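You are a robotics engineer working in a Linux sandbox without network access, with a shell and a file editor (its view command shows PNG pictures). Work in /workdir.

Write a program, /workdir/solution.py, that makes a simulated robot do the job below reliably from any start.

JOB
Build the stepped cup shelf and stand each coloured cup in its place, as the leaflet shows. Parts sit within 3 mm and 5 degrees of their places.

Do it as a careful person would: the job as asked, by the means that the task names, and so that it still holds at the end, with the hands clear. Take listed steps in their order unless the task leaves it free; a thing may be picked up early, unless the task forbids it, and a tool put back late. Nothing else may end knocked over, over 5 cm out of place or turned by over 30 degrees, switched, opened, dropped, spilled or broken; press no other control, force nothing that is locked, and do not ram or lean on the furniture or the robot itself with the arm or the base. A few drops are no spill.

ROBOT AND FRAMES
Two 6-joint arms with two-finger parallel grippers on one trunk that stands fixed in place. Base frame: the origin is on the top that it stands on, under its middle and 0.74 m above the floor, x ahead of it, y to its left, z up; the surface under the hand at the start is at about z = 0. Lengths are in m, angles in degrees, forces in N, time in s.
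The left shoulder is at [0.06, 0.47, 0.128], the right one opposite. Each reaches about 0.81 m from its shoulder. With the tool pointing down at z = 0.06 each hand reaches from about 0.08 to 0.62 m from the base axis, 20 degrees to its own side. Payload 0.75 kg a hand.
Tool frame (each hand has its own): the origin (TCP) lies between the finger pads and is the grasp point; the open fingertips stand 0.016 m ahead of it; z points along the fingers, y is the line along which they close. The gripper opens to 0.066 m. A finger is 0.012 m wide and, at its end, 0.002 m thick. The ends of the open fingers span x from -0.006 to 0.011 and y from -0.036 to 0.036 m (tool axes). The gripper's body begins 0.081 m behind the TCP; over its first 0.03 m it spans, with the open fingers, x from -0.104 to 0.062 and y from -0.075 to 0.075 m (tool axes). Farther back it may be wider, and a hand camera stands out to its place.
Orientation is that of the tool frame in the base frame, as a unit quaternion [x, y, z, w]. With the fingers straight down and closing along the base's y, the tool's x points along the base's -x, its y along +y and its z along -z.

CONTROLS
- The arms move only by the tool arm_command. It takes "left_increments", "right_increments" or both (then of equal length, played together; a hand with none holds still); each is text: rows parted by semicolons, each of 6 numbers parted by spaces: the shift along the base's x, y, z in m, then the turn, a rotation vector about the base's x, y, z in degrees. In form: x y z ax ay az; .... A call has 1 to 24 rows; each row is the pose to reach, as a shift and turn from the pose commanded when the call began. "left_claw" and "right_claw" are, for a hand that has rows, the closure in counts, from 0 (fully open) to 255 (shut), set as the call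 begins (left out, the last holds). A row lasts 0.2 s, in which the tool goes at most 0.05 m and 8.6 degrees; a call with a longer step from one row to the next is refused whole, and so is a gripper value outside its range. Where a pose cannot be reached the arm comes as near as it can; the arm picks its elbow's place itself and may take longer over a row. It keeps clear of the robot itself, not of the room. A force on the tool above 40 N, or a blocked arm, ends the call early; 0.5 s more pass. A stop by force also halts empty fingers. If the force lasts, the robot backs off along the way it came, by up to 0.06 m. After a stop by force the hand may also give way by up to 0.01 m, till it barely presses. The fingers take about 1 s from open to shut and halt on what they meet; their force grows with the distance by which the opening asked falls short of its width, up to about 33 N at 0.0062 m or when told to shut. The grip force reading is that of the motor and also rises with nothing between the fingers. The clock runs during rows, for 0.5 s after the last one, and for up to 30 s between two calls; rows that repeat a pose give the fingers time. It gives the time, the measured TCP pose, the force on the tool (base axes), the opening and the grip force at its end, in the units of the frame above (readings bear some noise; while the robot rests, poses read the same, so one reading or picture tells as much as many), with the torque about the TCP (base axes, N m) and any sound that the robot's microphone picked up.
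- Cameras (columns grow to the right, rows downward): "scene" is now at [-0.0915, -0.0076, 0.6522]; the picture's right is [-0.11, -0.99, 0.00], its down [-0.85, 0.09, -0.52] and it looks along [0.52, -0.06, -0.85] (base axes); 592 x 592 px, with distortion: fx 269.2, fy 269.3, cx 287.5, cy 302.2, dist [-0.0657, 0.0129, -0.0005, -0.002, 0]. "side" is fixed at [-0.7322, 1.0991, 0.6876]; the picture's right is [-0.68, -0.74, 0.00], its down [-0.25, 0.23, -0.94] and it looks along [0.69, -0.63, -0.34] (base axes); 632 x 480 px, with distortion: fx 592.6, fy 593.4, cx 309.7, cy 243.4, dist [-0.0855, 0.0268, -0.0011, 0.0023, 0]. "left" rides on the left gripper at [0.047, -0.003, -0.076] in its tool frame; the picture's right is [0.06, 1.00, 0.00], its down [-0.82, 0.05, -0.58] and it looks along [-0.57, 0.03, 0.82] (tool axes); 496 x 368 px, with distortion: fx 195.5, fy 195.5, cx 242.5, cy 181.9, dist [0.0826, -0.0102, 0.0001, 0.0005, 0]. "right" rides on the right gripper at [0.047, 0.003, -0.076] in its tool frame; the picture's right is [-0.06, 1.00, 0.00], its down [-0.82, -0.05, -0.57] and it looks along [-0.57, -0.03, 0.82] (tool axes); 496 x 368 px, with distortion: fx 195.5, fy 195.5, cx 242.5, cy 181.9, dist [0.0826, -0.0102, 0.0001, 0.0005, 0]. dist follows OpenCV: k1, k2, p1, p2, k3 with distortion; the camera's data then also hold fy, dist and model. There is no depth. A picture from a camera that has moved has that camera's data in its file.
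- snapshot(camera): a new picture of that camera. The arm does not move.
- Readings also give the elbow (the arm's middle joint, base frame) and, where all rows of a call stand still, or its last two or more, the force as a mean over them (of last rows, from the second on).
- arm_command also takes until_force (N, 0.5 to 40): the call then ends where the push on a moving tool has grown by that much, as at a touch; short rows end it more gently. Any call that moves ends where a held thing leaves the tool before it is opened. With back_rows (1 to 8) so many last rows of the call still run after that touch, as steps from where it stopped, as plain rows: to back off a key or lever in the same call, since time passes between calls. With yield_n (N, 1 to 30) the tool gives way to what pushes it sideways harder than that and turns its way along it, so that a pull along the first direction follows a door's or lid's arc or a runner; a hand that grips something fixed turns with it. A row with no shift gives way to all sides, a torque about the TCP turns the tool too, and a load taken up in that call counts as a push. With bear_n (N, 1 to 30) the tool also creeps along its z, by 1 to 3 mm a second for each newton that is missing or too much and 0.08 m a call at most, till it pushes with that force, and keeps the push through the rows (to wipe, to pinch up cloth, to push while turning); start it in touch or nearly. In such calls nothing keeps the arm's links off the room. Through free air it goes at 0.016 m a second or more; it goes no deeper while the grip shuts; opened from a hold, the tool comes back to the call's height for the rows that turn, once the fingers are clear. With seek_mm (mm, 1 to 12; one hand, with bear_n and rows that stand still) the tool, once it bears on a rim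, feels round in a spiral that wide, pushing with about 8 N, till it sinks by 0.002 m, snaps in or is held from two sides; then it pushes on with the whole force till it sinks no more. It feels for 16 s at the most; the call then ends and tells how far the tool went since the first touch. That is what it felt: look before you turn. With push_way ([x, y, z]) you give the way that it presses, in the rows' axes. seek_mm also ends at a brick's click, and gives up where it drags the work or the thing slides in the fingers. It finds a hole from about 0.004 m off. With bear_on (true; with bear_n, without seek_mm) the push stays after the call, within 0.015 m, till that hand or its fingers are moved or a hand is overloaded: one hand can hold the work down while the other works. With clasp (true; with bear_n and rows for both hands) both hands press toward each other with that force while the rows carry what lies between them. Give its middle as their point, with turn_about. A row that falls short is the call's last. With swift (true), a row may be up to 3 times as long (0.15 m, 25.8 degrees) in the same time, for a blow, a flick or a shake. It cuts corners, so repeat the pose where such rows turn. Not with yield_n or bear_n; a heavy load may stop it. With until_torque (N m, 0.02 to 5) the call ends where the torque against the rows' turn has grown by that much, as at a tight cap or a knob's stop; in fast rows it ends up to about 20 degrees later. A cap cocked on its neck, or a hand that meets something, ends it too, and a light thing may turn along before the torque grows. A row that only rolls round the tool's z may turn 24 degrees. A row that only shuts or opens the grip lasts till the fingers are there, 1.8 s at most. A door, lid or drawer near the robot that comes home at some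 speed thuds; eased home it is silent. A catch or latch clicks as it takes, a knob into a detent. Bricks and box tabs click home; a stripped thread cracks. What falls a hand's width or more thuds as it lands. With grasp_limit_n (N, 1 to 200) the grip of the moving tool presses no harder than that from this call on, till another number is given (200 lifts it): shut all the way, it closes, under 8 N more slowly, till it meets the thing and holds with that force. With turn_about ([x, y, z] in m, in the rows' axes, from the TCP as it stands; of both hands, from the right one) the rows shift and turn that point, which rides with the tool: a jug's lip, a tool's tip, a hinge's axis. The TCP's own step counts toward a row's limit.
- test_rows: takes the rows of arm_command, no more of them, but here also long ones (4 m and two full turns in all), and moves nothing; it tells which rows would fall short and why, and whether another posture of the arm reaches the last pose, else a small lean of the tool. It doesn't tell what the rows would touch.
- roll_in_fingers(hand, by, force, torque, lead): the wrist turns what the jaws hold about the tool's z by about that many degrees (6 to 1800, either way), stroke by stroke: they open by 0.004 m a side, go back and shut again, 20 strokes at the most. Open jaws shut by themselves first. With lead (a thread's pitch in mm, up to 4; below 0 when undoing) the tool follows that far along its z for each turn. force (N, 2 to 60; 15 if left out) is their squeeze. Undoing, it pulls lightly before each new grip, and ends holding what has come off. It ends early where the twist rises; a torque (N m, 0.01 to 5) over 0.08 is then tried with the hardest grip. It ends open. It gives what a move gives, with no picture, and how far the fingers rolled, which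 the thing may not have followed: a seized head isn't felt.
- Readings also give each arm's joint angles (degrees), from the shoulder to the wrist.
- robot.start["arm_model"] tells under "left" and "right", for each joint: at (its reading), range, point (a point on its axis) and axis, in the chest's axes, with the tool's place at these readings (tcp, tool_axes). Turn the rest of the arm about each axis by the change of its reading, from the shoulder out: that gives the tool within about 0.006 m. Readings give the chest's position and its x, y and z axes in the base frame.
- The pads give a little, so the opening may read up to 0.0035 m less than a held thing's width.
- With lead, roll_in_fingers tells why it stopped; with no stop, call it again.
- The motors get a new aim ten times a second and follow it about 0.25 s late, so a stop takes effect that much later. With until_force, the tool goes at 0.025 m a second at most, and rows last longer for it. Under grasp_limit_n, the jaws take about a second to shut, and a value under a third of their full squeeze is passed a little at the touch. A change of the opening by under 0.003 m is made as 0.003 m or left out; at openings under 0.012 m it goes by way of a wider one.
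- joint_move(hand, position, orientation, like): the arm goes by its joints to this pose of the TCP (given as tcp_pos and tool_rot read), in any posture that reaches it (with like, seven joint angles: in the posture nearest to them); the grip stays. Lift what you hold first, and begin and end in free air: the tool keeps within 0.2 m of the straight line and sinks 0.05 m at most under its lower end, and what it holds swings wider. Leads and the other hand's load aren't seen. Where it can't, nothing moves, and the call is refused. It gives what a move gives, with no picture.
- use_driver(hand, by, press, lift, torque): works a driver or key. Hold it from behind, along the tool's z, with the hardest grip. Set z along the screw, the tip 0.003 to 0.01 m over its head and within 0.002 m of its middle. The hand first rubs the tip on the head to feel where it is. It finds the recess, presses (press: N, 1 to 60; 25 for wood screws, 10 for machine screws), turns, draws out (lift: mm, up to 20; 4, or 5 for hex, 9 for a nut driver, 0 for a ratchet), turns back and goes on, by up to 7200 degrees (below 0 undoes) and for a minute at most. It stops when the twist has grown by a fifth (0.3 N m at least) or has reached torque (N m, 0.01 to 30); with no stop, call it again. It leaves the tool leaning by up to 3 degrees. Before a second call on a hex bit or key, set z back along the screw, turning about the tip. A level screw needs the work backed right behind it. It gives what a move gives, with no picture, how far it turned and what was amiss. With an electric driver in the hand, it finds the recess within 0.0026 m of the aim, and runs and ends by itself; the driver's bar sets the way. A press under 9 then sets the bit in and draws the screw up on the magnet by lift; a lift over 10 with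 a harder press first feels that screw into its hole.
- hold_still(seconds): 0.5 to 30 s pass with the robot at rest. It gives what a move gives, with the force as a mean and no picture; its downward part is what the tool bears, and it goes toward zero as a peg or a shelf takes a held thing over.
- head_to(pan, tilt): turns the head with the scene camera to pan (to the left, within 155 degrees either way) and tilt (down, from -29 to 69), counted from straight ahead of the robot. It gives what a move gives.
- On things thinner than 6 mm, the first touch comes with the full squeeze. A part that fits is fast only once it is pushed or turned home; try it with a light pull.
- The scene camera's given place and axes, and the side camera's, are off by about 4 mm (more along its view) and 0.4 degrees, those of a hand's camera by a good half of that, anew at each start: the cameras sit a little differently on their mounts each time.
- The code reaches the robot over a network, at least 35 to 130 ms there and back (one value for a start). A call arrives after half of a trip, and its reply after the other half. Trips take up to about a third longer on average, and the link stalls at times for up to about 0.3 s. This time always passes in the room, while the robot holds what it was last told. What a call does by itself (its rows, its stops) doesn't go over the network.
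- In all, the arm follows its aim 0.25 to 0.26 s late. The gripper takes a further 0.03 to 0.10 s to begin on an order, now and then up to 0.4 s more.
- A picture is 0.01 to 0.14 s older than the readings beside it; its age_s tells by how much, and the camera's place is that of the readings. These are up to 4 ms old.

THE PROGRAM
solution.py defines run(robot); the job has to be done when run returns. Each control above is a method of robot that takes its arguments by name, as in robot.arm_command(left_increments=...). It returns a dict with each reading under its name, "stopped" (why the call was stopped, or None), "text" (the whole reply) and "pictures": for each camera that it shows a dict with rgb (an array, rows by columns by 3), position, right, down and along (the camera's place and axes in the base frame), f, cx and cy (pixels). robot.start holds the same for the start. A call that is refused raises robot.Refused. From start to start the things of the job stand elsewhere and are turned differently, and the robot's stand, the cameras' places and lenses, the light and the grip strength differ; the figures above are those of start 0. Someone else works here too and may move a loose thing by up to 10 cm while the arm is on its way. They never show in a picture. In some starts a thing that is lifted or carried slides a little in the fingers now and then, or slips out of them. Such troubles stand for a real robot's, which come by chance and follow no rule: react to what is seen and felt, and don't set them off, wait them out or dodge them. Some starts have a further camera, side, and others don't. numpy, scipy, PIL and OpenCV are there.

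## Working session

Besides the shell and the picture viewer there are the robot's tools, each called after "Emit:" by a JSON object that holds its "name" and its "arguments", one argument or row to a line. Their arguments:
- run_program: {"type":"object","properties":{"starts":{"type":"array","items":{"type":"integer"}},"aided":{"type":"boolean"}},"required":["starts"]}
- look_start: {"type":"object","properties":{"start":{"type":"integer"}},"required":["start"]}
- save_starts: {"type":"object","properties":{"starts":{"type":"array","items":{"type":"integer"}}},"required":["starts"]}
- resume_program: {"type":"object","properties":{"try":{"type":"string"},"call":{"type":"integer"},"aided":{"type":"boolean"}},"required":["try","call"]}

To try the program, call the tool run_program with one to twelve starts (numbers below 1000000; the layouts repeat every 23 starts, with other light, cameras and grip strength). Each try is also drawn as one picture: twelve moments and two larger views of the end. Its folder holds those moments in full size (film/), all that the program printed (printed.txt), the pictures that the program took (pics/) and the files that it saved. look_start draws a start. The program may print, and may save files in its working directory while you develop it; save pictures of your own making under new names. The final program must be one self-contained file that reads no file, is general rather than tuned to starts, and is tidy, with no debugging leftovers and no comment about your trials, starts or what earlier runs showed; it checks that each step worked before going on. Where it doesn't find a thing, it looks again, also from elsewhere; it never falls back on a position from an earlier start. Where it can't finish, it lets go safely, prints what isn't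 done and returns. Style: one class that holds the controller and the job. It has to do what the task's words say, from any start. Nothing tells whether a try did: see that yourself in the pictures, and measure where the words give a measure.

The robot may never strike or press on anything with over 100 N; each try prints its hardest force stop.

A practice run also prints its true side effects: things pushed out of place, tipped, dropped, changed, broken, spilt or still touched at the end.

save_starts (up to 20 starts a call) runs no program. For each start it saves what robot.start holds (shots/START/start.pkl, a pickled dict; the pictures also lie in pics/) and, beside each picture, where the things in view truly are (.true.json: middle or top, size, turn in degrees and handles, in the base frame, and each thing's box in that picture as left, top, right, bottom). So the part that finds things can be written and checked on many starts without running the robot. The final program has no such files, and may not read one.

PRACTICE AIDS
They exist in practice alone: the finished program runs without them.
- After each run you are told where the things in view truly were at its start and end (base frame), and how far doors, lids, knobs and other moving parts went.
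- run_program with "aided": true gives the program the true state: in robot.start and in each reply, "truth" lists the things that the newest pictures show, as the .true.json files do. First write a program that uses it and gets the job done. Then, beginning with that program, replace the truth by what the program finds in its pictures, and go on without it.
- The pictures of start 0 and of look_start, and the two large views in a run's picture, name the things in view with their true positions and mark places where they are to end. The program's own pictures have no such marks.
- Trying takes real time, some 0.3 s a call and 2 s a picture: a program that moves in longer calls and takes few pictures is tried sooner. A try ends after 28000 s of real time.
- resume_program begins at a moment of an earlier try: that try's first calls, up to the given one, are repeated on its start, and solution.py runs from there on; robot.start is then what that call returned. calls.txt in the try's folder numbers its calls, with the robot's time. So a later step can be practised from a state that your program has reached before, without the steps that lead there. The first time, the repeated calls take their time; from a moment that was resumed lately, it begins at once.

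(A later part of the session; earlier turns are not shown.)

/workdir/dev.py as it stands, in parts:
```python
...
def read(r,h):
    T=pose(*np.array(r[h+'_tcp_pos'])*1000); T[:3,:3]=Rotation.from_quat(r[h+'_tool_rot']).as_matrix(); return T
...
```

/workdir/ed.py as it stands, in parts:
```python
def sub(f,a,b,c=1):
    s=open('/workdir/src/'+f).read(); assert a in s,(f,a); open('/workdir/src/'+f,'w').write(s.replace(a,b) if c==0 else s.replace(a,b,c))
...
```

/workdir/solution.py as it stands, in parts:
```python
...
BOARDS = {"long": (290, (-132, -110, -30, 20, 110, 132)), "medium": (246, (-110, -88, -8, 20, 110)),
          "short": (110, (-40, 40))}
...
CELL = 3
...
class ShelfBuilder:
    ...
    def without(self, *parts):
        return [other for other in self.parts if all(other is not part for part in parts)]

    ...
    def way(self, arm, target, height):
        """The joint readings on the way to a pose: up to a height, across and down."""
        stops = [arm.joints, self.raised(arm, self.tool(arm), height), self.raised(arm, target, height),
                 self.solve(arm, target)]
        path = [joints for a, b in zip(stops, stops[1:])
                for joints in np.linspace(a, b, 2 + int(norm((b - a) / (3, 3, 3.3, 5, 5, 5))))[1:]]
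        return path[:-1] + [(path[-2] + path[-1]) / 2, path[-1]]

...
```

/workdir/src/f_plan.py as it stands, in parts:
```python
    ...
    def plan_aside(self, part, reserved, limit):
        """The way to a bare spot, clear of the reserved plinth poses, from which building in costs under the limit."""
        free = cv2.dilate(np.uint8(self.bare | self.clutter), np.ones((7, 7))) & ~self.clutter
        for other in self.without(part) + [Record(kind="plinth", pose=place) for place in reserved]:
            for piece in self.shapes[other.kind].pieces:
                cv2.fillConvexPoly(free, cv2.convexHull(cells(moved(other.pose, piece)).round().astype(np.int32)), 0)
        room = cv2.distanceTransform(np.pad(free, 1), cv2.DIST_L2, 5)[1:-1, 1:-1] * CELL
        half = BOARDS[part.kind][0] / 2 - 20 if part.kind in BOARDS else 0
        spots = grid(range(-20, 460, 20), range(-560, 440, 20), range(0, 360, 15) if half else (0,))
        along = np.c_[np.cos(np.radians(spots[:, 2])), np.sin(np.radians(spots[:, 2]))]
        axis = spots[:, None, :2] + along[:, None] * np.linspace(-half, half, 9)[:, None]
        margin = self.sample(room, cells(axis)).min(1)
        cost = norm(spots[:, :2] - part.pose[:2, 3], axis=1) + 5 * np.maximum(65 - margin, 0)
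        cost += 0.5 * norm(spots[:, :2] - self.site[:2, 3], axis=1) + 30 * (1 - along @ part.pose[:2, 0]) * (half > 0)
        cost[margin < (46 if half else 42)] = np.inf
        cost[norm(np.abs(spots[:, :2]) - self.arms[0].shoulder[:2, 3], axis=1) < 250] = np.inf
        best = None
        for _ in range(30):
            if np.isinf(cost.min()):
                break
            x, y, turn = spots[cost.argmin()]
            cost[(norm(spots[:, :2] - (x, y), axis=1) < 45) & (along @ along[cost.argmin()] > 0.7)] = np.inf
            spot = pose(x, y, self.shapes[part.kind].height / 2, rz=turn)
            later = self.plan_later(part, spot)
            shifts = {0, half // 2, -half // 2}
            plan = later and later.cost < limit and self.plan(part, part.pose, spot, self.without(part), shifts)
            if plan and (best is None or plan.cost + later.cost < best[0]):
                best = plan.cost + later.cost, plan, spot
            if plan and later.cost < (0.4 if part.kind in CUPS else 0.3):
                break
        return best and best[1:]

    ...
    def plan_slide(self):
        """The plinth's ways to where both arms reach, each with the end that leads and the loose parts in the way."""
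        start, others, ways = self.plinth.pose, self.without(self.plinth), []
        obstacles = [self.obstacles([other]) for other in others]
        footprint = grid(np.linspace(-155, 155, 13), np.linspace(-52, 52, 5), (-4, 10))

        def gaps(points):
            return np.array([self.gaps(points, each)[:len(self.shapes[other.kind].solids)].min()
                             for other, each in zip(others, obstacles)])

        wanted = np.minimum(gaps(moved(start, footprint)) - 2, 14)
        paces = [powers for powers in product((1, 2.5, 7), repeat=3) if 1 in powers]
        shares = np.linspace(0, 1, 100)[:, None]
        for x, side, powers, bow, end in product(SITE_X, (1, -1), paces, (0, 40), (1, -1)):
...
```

```bash
cd /workdir && export OMP_NUM_THREADS=1 OPENBLAS_NUM_THREADS=1 && cat > e1.py <<'E'
from ed import *
sub('f_plan.py','''        free = cv2.dilate(np.uint8(self.bare | self.clutter), np.ones((7, 7))) & ~self.clutter
''','''        half = BOARDS[part.kind][0] / 2 - 20 if part.kind in BOARDS else 0
        shifts = {0, half // 2, -half // 2}
        if not self.plan(part, part.pose, part.pose, self.without(part), shifts):
            return None
        free = cv2.dilate(np.uint8(self.bare | self.clutter), np.ones((7, 7))) & ~self.clutter
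''')
sub('f_plan.py','''[1:-1, 1:-1] * CELL
        half = BOARDS[part.kind][0] / 2 - 20 if part.kind in BOARDS else 0
''','''[1:-1, 1:-1] * CELL
''')
sub('f_plan.py','''            shifts = {0, half // 2, -half // 2}
            plan = later''','''            plan = later''')
sub('f_plan.py','''        """The plinth's ways to where both arms reach, each with the end that leads and the loose parts in the way."""
''','''        """The plinth's ways to where both arms reach, each with the end that leads and the loose parts in the way.

        They differ in the pace of the shifts and the turn, and in whether they bow away from the robot.
        """
''')
E
python3 e1.py; python3 mk.py final; awk 'length>120' solution.py; wc -l solution.py; python3 -m pyflakes solution.py 2>&1 | head; python3 t84.py 8 | tail -1; cat src/c_vision.py
```

```text
1428 solution.py
python3.13: No module named pyflakes
L y w R>13(tw0) => 155 50 92
    # ------------------------------------------------------------------ shapes

    @staticmethod
    def make_part(kind, state, place):
        """A thing on the table; its state is fixed, racked, loose, held or built."""
        return Record(kind=kind, state=state, pose=place, step=None, origin=None, failures=[], seatings=0)

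    @staticmethod
    def shape(material, solids, lines=(), rings=()):
        """A model: convex solids, and points on its edges.

        A line is (start, end, what lies to its left); a ring is (pose, radius, what lies inside, slope
        of the wall), where a ring with a slope counts only where the wall turns out of sight.
        """
        rows = []
        for start, end, mark in lines:
            span = np.subtract(end, start)
            for share in np.linspace(1.5 / norm(span), 1 - 1.5 / norm(span), int(norm(span)) - 2):
                rows.append([*(start + share * span), *(span / norm(span)), 0, 0, 0, mark])
        for frame, radius, mark, slope in rings:
            for out in ring(1, 0, 96):
                wall = np.zeros(3) if slope is None else (out - [0, 0, slope]) / np.hypot(1, slope)
                rows.append([*moved(frame, radius * out), *frame[:3, :3] @ [-out[1], out[0], 0], *wall, mark])
        rows = np.reshape(rows, (-1, 10))
        corners = np.vstack([*solids, rows[:, :3]])
        return Record(material=material, pieces=solids, solids=[solid(piece) for piece in solids],
                      points=rows[:, :3], tangents=rows[:, 3:6], walls=rows[:, 6:9], marks=rows[:, 9],
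                      radius=norm(corners, axis=1).max(), height=np.ptp(corners[:, 2]))

    def wooden(self, blocks, slots=(), rings=()):
        """A model of convex blocks, each a stack of rectangles (length, width, z), with slots (x, z of the face)."""
        solids = [np.vstack([rectangle(*level) for level in block]) for block in blocks]
        loops = [(loop, PLAIN) for corners in solids for loop in corners.reshape(-1, 4, 3)]
        loops += [(rectangle(9, 31, z)[::np.sign(z)] + (x, 0, 0), DARK) for x, z in slots]
        lines = [(loop[i - 1], loop[i], mark) for loop, mark in loops for i in range(4)]
        lines += [(start, end, PLAIN) for corners in solids for start, end in zip(corners, corners[4:])]
        return self.shape("wood", solids, lines, rings)

    def make_shapes(self):
        """The models of all things; wooden parts are as large as their eased edges make them look."""
        shapes = {kind: self.wooden([[(length, 57.7, z) for z in (-6, 6)]], list(product(slots, (-6, 6))))
                  for kind, (length, slots) in BOARDS.items()}
        shapes["plinth"] = self.wooden([[(310, 104, -12), (310, 104, -2)], [(300, 94, -2), (300, 94, 12)]],
                                       [(x, 12) for x in PLINTH_SLOTS])
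        tenons = [[(8.6, 30, 28 * end), (8.6, 30, 36.2 * end), (4.8, 26.2, 39 * end)] for end in (1, -1)]
        shapes["upright"] = self.wooden([[(11.4, 57.6, -28), (11.4, 57.6, 28)], *tenons],
                                        rings=[(pose(x, ry=90), 16, PLAIN, None) for x in (-5.7, 5.7)])
        radii, heights = np.array(CUP_PROFILE).T
        levels = np.linspace(heights[0], heights[-1], 17)
        wall = np.interp(levels, heights, radii)
        rings = [(pose(z=z), radius, PLAIN, slope) for z, radius, slope in zip(levels, wall, np.gradient(wall, levels))]
        rings += [(pose(z=heights[-1]), radii[-1], COLOURED, None), (pose(z=heights[-1]), radii[-1] - RIM, DARK, None)]
        bowl = np.vstack([ring(radius, z, 24) for radius, z in CUP_PROFILE])
        shapes.update({colour: self.shape(colour, [bowl], rings=rings) for colour in CUPS})
        tips = [(np.add(FINGER_TIP, (0, OPENING / 2, 0)) * (1, side, 1))[::side] for side in (1, -1)]
        shapes["fingers"] = self.shape(None, [], [(tip[i], tip[i + 1], DARK) for tip in tips for i in range(3)])
        sheet = np.array([(0, -210, 0), (0, 210, 0), (145, 210, 262), (145, -210, 262)])
        shapes["leaflet"] = self.shape("white", [np.vstack([sheet, grid((160,), (-210, 210), (0, 262))])],
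                                       [(sheet[i - 1], sheet[i], PLAIN) for i in range(4)])
        shapes["rack"] = self.shape(None, [grid((-102, 102), (-87, 87), (-8, 8))])
        shapes["post"] = self.shape(None, [np.vstack([drum(53, 42), ring(44, 58)]),
                                           np.vstack([drum(36, 70), ring(30, 450) - (105, 0, 0)])])
        shapes["foot"] = self.shape(None, [drum(108, 20), drum(70, 90), drum(48, 150)])
        return shapes

    # ------------------------------------------------------------------ pictures

    @staticmethod
    def make_view(picture):
        image = cv2.GaussianBlur(picture["rgb"].astype(np.float32), (0, 0), 0.7)
        eye = pose(*np.multiply(picture["position"], 1000))
        eye[:3, :3] = Rotation.from_matrix(np.c_[picture["right"], picture["down"], picture["along"]]).as_matrix()
        lens = [[picture["f"], 0, picture["cx"]], [0, picture.get("fy", picture["f"]), picture["cy"]], [0, 0, 1]]
        return Record(image=image, eye=eye, lens=np.array(lens), dist=np.array(picture.get("dist", [0] * 5), float),
                      slopes=[cv2.Sobel(image, -1, dx, 1 - dx, scale=0.125) for dx in (1, 0)],
                      free=np.pad(np.ones(np.subtract(image.shape[:2], 6), np.uint8), 3))

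    @staticmethod
    def project(view, points):
        seen = moved(inv(view.eye), points)
        x, y = (seen[:, :2] / np.maximum(seen[:, 2:], 1e-3)).T
        r2 = np.minimum(x * x + y * y, 3)
        k1, k2, p1, p2, k3 = view.dist
        gain = 1 + r2 * (k1 + r2 * (k2 + r2 * k3))
        bent = np.c_[x * gain + 2 * p1 * x * y + p2 * (r2 + 2 * x * x),
                     y * gain + 2 * p2 * x * y + p1 * (r2 + 2 * y * y)]
        return np.clip(bent @ view.lens[:2, :2] + view.lens[:2, 2], -1e4, 1e4)

    @staticmethod
    def rays(view, pixels):
        flat = cv2.undistortPoints(pixels.reshape(-1, 1, 2), view.lens, view.dist)[:, 0]
        return np.c_[flat, np.ones(len(flat))] @ view.eye[:3, :3].T

    @staticmethod
    def sample(image, pixels):
        return cv2.remap(image, pixels.astype(np.float32), None, cv2.INTER_LINEAR)

    def cover(self, view, mask, points):
        """Clears the mask where the convex hull of the points shows."""
        seen = moved(inv(view.eye), points)
        ahead, behind = seen[seen[:, 2] > 1], seen[seen[:, 2] <= 1, None]
        if not len(ahead):
            return
        cuts = behind + (ahead - behind) * (1 - behind[..., 2:]) / (ahead - behind)[..., 2:]
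        seen = np.vstack([ahead, *cuts])
        area, corners = cv2.intersectConvexConvex(cv2.convexHull(np.float32(seen[:, :2] / seen[:, 2:])),
                                                  np.float32(rectangle(3.2, 3.2, 0)[:, :2]))
        if area > 0:
            corners = np.c_[corners[:, 0], np.ones(len(corners))]
            border = moved(view.eye, np.vstack(np.linspace(corners, np.roll(corners, -1, 0), 10, axis=1)))
            cv2.fillPoly(mask, [self.project(view, border).round().astype(np.int32)], 0)

    def first_hit(self, origin, rays, parts, places, shrink=0.0):
        """How far each ray goes till it meets a part, and that part's index (-1 for none)."""
        reach, index = np.full(len(rays), np.inf), np.full(len(rays), -1)
        units = rays / norm(rays, axis=1)[:, None]
        for i, (part, place) in enumerate(zip(parts, places)):
            shape, offset = self.shapes[part.kind], place[:3, 3] - origin
            near = np.flatnonzero(offset @ offset - (units @ offset) ** 2 < (shape.radius + 2) ** 2)
            for planes in shape.solids:
                normals = planes[:, :3] @ place[:3, :3].T
                rate = rays[near] @ normals.T + 1e-12
                cross = (normals @ offset - planes[:, 3] - shrink) / rate
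                enter = np.where(rate < 0, cross, 0).max(1)
                hit = (enter < np.where(rate > 0, cross, np.inf).min(1)) & (enter < reach[near])
                reach[near[hit]], index[near[hit]] = enter[hit], i
        return reach, index

    def outline(self, view, parts, places, others):
        """The points of the parts' edges that ought to show, about four pixels apart."""
        origin, rows = view.eye[:3, 3], []
        for i, (part, place) in enumerate(zip(parts, places)):
            shape = self.shapes[part.kind]
            points = moved(place, shape.points)
            pixels, sight = self.project(view, points), points - origin
            # A glazed wall that faces downward mirrors the table and shows no edge.
            walls = shape.walls @ place[:3, :3].T
            shown = (np.abs((walls * sight).sum(1)) < 0.07 * norm(sight, axis=1)) & (walls[:, 2] > -0.1)
            k = np.flatnonzero(shown & (self.sample(view.free, pixels[None])[0] > 0) & (sight @ view.eye[:3, 2] > 20))
            along = self.project(view, points[k] + shape.tangents[k] @ place[:3, :3].T) - pixels[k]
            step = norm(along, axis=1) + 1e-9
            keep = np.diff(np.r_[0, np.cumsum(step)] // 4) > 0
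            rows.append(np.c_[points[k], pixels[k], along[:, ::-1] * (1, -1) / step[:, None],
                              np.full(len(k), i), shape.marks[k]][keep])
        parts, places, rows = [*parts, *others], [*places, *(part.pose for part in others)], np.vstack(rows)
        rows = rows[self.first_hit(origin, rows[:, :3] - origin, parts, places, 0.3)[0] > 1]
        if len(rows) < 8:
            return None
        edge = Record(points=rows[:, :3], pixels=rows[:, 3:5], normals=rows[:, 5:7], part=rows[:, 7].astype(int),
                      dark=rows[:, 8] == DARK, weight=np.ones(len(rows)))
        materials = np.array([str(self.shapes[part.kind].material) for part in parts] + [""])
        sides = [materials[self.first_hit(origin, self.rays(view, edge.pixels + side * edge.normals), parts, places)[1]]
                 == materials[edge.part] for side in (0.7, -0.7)]
        tints = np.array([TINTS[name][0] if name in TINTS else (0, 0, 0) for name in materials])
        edge.tint = tints[edge.part] * np.where(rows[:, 8] == COLOURED, 1, sides[0].astype(int) - sides[1])[:, None]
        # Edges that lie side by side blur into one and count for less.
        i, j = cKDTree(edge.pixels).query_pairs(3.6, output_type="ndarray").T
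        apart = np.abs(((edge.pixels[i] - edge.pixels[j]) * edge.normals[i]).sum(1))
        crowded = (np.abs((edge.normals[i] * edge.normals[j]).sum(1)) > 0.9) & (apart > 0.5) & (apart < 2.8)
        edge.weight[i[crowded]] = edge.weight[j[crowded]] = 0.3
        return edge

    def edge_candidates(self, view, edge, reach):
        """For each outline point the five likeliest edges along its normal: offsets and strengths."""
        offsets = np.arange(-reach - 2.0, reach + 3)
        normal = edge.normals[:, None]
        pixels = edge.pixels[:, None] + offsets[:, None] * normal
        colour, dx, dy = (sum(self.sample(layer, pixels + k * normal[..., ::-1] * (1, -1)) for k in (-1.2, 0, 1.2)) / 3
                          for layer in (view.image, *view.slopes))
        across = norm(dx * normal[..., :1] + dy * normal[..., 1:], axis=2)
        along = norm(dx * normal[..., 1:] - dy * normal[..., :1], axis=2)[:, 2:-2]
        before, peak, after = across[:, 1:-3], across[:, 2:-2], across[:, 3:-1]
        strength = np.maximum(peak - along - 0.8, 0) / (colour[:, 2:-2].mean(2) + 25)
        strength /= strength + 0.05
        tint = (colour * edge.tint[:, None]).sum(2) / (colour.sum(2) + 30)
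        light = np.log(colour[..., 0] + 10)
        by_tint = np.clip(0.3 + (tint[:, 4:] - tint[:, :-4]) / 0.08, 0.1, 1)
        by_shade = np.clip(0.4 - (light[:, 4:] - light[:, :-4]) / 0.2, 0.15, 1)
        strength *= np.where(edge.tint.any(1)[:, None], by_tint, np.where(edge.dark[:, None], by_shade, 0.8))
        strength *= (peak >= before) & (peak > after) & (self.sample(view.free, pixels[:, 2:-2]) > 0)
        found = offsets[2:-2] + 0.5 * (before - after) / np.minimum(before - 2 * peak + after, -1e-6)
        best = np.argsort(-strength, axis=1)[:, :5]
        return np.take_along_axis(found, best, 1), np.take_along_axis(strength, best, 1) * edge.weight[:, None]

    def fit(self, view, parts, frame, root, ignored=()):
        """Moves the parts' models, as one body, onto the picture's edges.

        They move by a shift and a turn in the frame, which is the root times six independent unknowns of unit spread.
        """
        def places(state):
            return [frame @ pose(*root @ state) @ inv(frame) @ part.pose for part in parts]

        state, random = np.zeros(6), np.random.default_rng(0)
        # The points of one edge err alike, so in the end each is trusted only a little.
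        for stage, (widest, trust) in enumerate(((30, 1), (6, 0.4), (3, 0.15))):
            edge = self.outline(view, parts, places(state), self.without(*parts, *ignored))
            if edge is None:
                return Record(match=0, score=0, count=0, edge=None)
            pull = np.stack([((self.project(view, edge.points + 0.1 * axis) - edge.pixels) * edge.normals).sum(1) * 10
                             for axis in np.eye(3)], 1)
            twist = np.radians(np.cross(edge.points - frame[:3, 3], pull))
            slope = np.c_[pull @ frame[:3, :3], twist @ frame[:3, :3]] @ root
            reach = int(np.clip(2.5 * np.percentile(norm(slope, axis=1), 80), 3, widest))
            found, strength = self.edge_candidates(view, edge, reach)
            tries = np.tile(state, (1 if stage else 20 + 3 * reach, 1))
            tries[1:] += random.normal(size=tries[1:].shape) * random.uniform(0.3, 1.5, (len(tries) - 1, 1))
            for width in np.geomspace(max(reach / 3.5, 1), 0.7, 6 if stage else 10):
                votes = strength * np.exp(-0.5 * ((found - ((tries - state) @ slope.T)[..., None]) / width) ** 2)
                aim, weight = (votes * found).sum(2) / (votes.sum(2) + 1e-9), trust * votes.max(2) / width ** 2
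                certainty = slope.T * weight[:, None] @ slope + np.eye(6)
                tries = np.linalg.solve(certainty, ((weight * (aim + slope @ state)) @ slope)[..., None])[..., 0]
            votes = (strength * np.exp(-0.5 * (found - ((tries - state) @ slope.T)[..., None]) ** 2)).max(2)
            scores = votes.sum(1) - 0.5 * (tries ** 2).sum(1)
            best = scores.argmax()
            state = tries[best]
        # A model that has slid along its long edges still matches those: the worst direction counts.
        edge.votes, telling = votes[best], (pull / norm(pull, axis=1)[:, None] @ ring(1, 0, 16).T) ** 2
        return Record(edge=edge, state=state, certainty=certainty[best], places=places(state),
                      score=scores[best], count=edge.weight.sum(),
                      match=((edge.votes @ telling + 0.3) / (edge.weight @ telling + 1)).min())

    def refit(self, view, parts, doubt, ignored=(), frame=None):
        """Fits parts whose pose is known but for these six standard deviations."""
        if frame is None:
            frame = pose(*np.mean([part.pose[:3, 3] for part in parts], 0))
        return self.fit(view, parts, frame, np.diag(doubt), ignored)
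```

```bash
cd /workdir && cat src/d_survey.py
```

```text
    # ------------------------------------------------------------------ finding things

    def without(self, *parts):
        return [other for other in self.parts if all(other is not part for part in parts)]

    def those(self, *states):
        return [part for part in self.parts if part.state in states]

    def on_map(self, view, layer, level):
        """A layer of the picture as seen from above, for things at this height."""
        points = np.c_[MAP_X.ravel(), MAP_Y.ravel(), np.full(MAP_X.size, level)]
        return self.sample(layer, self.project(view, points).reshape(*MAP_X.shape, 2))

    def unexplained(self, view, parts):
        """The pixels in which none of these parts shows."""
        mask = view.free.copy()
        for part in parts:
            for piece in self.shapes[part.kind].pieces:
                self.cover(view, mask, moved(part.pose, piece))
        return mask

    def tint(self, view, material):
        """How much each pixel differs from the table toward the material, from 0 to 1."""
        shown = self.on_map(view, view.free, 0) > 0
        middle = shown & (np.hypot(MAP_X - 250, MAP_Y / 2) < 260)
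        table = np.median(self.on_map(view, view.image, 0)[middle if middle.sum() > 5000 else shown], 0)
        (mix, excess), light = TINTS[material], view.image.sum(2)
        tint = np.clip((view.image @ np.float32(mix) / (light + 30) - table @ mix / (table.sum() + 30)) / excess, 0, 1)
        return tint * np.clip(4 * light / table.sum() - 1.4, 0, 1) if material == "white" else tint

    def search(self, view, group, turns, known):
        """The likeliest shifts and turns on the table for a group of parts, given as it would rest at the origin."""
        level, eye = group[0].pose[2, 3], view.eye[:3, 3]
        like = np.where(self.unexplained(view, known), self.tint(view, self.shapes[group[0].kind].material), 0.25)
        evidence = np.float32(self.on_map(view, like - 0.25, level) - 0.25) * self.table
        size = max(self.shapes[part.kind].radius + norm(part.pose[:2, 3]) for part in group)
        half = int(size / CELL) + 10

        def template(near, turn):
            inside = np.zeros((2 * half + 1,) * 2, np.float32)
            for part in group:
                for piece in self.shapes[part.kind].pieces:
                    sight = moved(pose(*near, rz=turn) @ part.pose, piece) - eye
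                    flat = (eye[:2] + sight[:, :2] * (level - eye[2]) / sight[:, 2:] - near) / CELL + half
                    cv2.fillConvexPoly(inside, cv2.convexHull(flat[:, ::-1].round().astype(np.int32)), 1)
            around = cv2.dilate(inside, np.ones((7, 7))) - inside
            return inside / inside.sum() - 0.7 * around / around.sum()

        def best_turns(near):
            """For every cell the best score and its turn, with the parts seen as they would be at this spot."""
            scores = np.array([cv2.filter2D(evidence, -1, template(near, turn), borderType=cv2.BORDER_CONSTANT)
                               for turn in turns])
            return (scores.max(0) + 0.15) * self.table, np.take(turns, scores.argmax(0))

        rough, found = best_turns(eye[:2] + (0.6 * eye[2], 0))[0], []
        while len(found) < 4 and rough.max() > max([0.1] + [0.6 * score for score, _ in found]):
            near = MAP_X.flat[rough.argmax()], MAP_Y.flat[rough.argmax()]
            nearby = np.hypot(MAP_X - near[0], MAP_Y - near[1]) < max(35, 0.7 * size)
            rough[nearby] = 0
            scores, turned = best_turns(near)
            cell = (scores * nearby).argmax()
            found.append((scores.flat[cell], pose(MAP_X.flat[cell], MAP_Y.flat[cell], rz=turned.flat[cell])))
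        return found

    def colour(self, view, place):
        """The colour of the cup that stands at this pose."""
        pixels = self.project(view, moved(place, np.vstack([ring(6, 14), ring(12, 14)])))[None]
        shown = self.sample(view.image, pixels)[self.sample(view.free, pixels) > 0]
        shares = np.median(shown, 0) if len(shown) else np.ones(3)
        return min(CUPS, key=lambda name: norm(shares / (shares.sum() + 1e-6) - CUPS[name]))

    def measure(self, view, part, doubt, ignored=()):
        """Fits a part; a cup has to have its colour, and what has unlike ends is tried both ways round."""
        def slots(result):
            edge = result.edge
            return edge.votes[edge.dark].sum() - 0.3 * edge.weight[edge.dark].sum() if edge else 0

        turns = (0, 180) if part.kind in ("plinth", "long", "medium") else (0,)
        results = [self.refit(view, [Record(kind=part.kind, pose=part.pose @ pose(rz=turn))], doubt, [part, *ignored])
                   for turn in turns]
        result = max(results, key=lambda result: result.score + 2 * slots(result))
        if part.kind in CUPS and result.match and self.colour(view, result.places[0]) != part.kind:
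            result.match = 0
        return result

    def locate(self, view, group, rests):
        """The matches on the table for a group of parts that would rest at the origin in these poses."""
        def models(place):
            return [Record(kind=part.kind, pose=place @ rest) for part, rest in zip(group, rests)]

        kind = group[0].kind
        turns = range(-30, 31, 4) if kind == "leaflet" else range(0, 180 if len(group) in (1, 8) else 360, 4)
        turns = (0,) if kind in CUPS else turns
        doubt = ((5, 5, 6, 4, 4, 3) if kind in BOARDS else (15, 15, 6, 0.4, 2, 6) if kind == "leaflet"
                 else (5, 5, 3, 0.4, 0.4, 3))
        known = self.without(*group)
        for score, place in self.search(view, models(pose()), turns, known):
            result = (self.refit(view, models(place), doubt, group) if group[1:]
                      else self.measure(view, models(place)[0], doubt, group))
            if result.match > 0.2 and all(norm((other.pose - result.places[0])[:3, 3]) > 25 for other in known):
                yield Record(merit=score + result.match, places=result.places)

    def find(self, group, rests, views):
        """Looks through pictures till one shows the group of parts clearly; failing that, a fair match will do."""
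        best = Record(merit=0.6, places=None)
        for view in views:
            best = max([best, *self.locate(view, group, rests)], key=lambda match: match.merit)
            # One board looks much like the end of another.
            if best.merit > (1.1 if group[0].kind in BOARDS else 0.8):
                break
        if best.places is None:
            raise RuntimeError(f"the {group[0].kind} part is nowhere to be seen")
        for part, place in zip(group, best.places):
            part.pose = place
        self.parts = self.without(*group) + group

    def find_table(self, view):
        """Finds the table's far and right edges, beyond which walls may stand."""
        red, green, blue = np.moveaxis(self.on_map(view, view.image / (view.image.sum(2)[..., None] + 30), 0), 2, 0)
        bare = np.uint8((green - blue > 0.085) & (red + blue < 2 * green - 0.04))
        _, labels, stats, _ = cv2.connectedComponentsWithStats(cv2.morphologyEx(bare, cv2.MORPH_OPEN, np.ones((9, 9))))
        top = labels == 1 + stats[1:, cv2.CC_STAT_AREA].argmax()
        sides = ConvexHull(np.c_[MAP_X[top], MAP_Y[top]]).equations
        self.walls = sides[sides[:, 0] - sides[:, 1] > 0.5]
        self.table = (np.stack([MAP_X, MAP_Y], 2) @ self.walls[:, :2].T + self.walls[:, 2]).max(2) < 0

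    def find_clutter(self, view):
        """Maps what else lies on the table, and where it is known to be bare."""
        light = np.log(self.on_map(view, view.image.sum(2), 0) + 30)
        marks = np.abs(light - cv2.GaussianBlur(light, (0, 0), 2)) > 0.075

        def shown(parts):
            return cv2.erode(self.on_map(view, self.unexplained(view, parts), 0), np.ones((9, 9))) > 0

        self.clutter = marks & shown(self.parts)
        # A board may lie on battens, which then stick out from under it.
        _, heaps = cv2.connectedComponents(np.uint8(~shown([part for part in self.parts if part.kind in BOARDS])))
        propped = np.isin(heaps, heaps[cv2.dilate(np.uint8(self.clutter), np.ones((5, 5))) > 0]) & (heaps > 0)
        self.bare = self.table & ~self.clutter & ~propped & shown(self.those("fixed", "racked"))

    def scene_view(self, pan):
        """A picture from the head, with the arms out of the way and masked."""
        self.robot.head_to(pan=pan, tilt=55)
        for arm in self.arms:
            self.park(arm)
        return self.mask_arms(self.make_view(self.robot.snapshot(camera="scene")["pictures"]["scene"]))

    def mask_arms(self, view):
        for arm in self.arms:
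            joints = [frame[:3, 3] for frame in self.frames(arm, arm.joints)]
            for start, end in zip(joints[1:], joints[2:]):
                self.cover(view, view.free, np.vstack([point + grid(*[(-30, 30)] * 3) for point in (start, end)]))
        return view

    def overviews(self):
        """Pictures of the table: from the head, then from the hands at several places."""
        yield from map(self.scene_view, PANS)
        for arm, (x, aside, lean) in product(self.arms, LOOKOUTS):
            y = aside * np.sign(arm.shoulder[1, 3])
            outward = np.degrees(np.arctan2(y - arm.shoulder[1, 3], x - arm.shoulder[0, 3]))
            self.travel(arm, pose(x, y, 310, rz=outward) @ pose(ry=180 - lean))
            yield self.look(arm)

    def survey(self):
        """Finds the leaflet and all parts, the largest first."""
        def group(kind, state, places):
            return [self.make_part(kind, state, pose(*place)) for place in places]

        wanted = [group("leaflet", "fixed", [(0, 0, 0)]), [self.plinth], group("long", "loose", [(0, 0, 12)]),
                  group("upright", "racked", grid((-75, -25, 25, 75), (-44, 44), (44,))),
                  *(group(kind, "loose", [(0, 0, 12)]) for kind in ("medium", "short")),
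                  *(group(kind, "loose", [(0, 0, 15.5)]) for kind in (*CUPS, "white"))]
        views = tee(self.overviews(), len(wanted) + 1)
        first = next(views[-1])
        self.find_table(first)
        for parts, pictures in zip(wanted, views):
            self.find(parts, [part.pose for part in parts], pictures)
        self.rack = self.make_part("rack", "fixed", self.those("racked")[0].pose @ pose(75, 44, -36))
        self.parts.append(self.rack)
        self.find_clutter(first)
        self.plinth.pose = upright_at(self.plinth.pose, 12)
```

```bash
cd /workdir && python3 - <<'E'
import ast,re
s=open('solution.py').read(); t=ast.parse(s)
names=[a.asname or a.name for n in ast.walk(t) if isinstance(n,(ast.Import,ast.ImportFrom)) for a in n.names]
names+=[n.name for n in ast.walk(t) if isinstance(n,ast.FunctionDef)]
names+=[x.id for n in t.body if isinstance(n,ast.Assign) for g in n.targets for x in ast.walk(g) if isinstance(x,ast.Name)]
print('unused:',[n for n in names if len(re.findall(r'\b'+n+r'\b',s))<2])
print('files/debug:',re.findall(r'open\(|pickle|truth|imwrite|DEBUG',s), 'classes', [n.name for n in t.body if isinstance(n,ast.ClassDef)])
E
cp solution.py final_042.py; rm -rf src_042; cp -r src src_042
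```

```text
unused: ['run', '__init__']
files/debug: [] classes ['ShelfBuilder']
```

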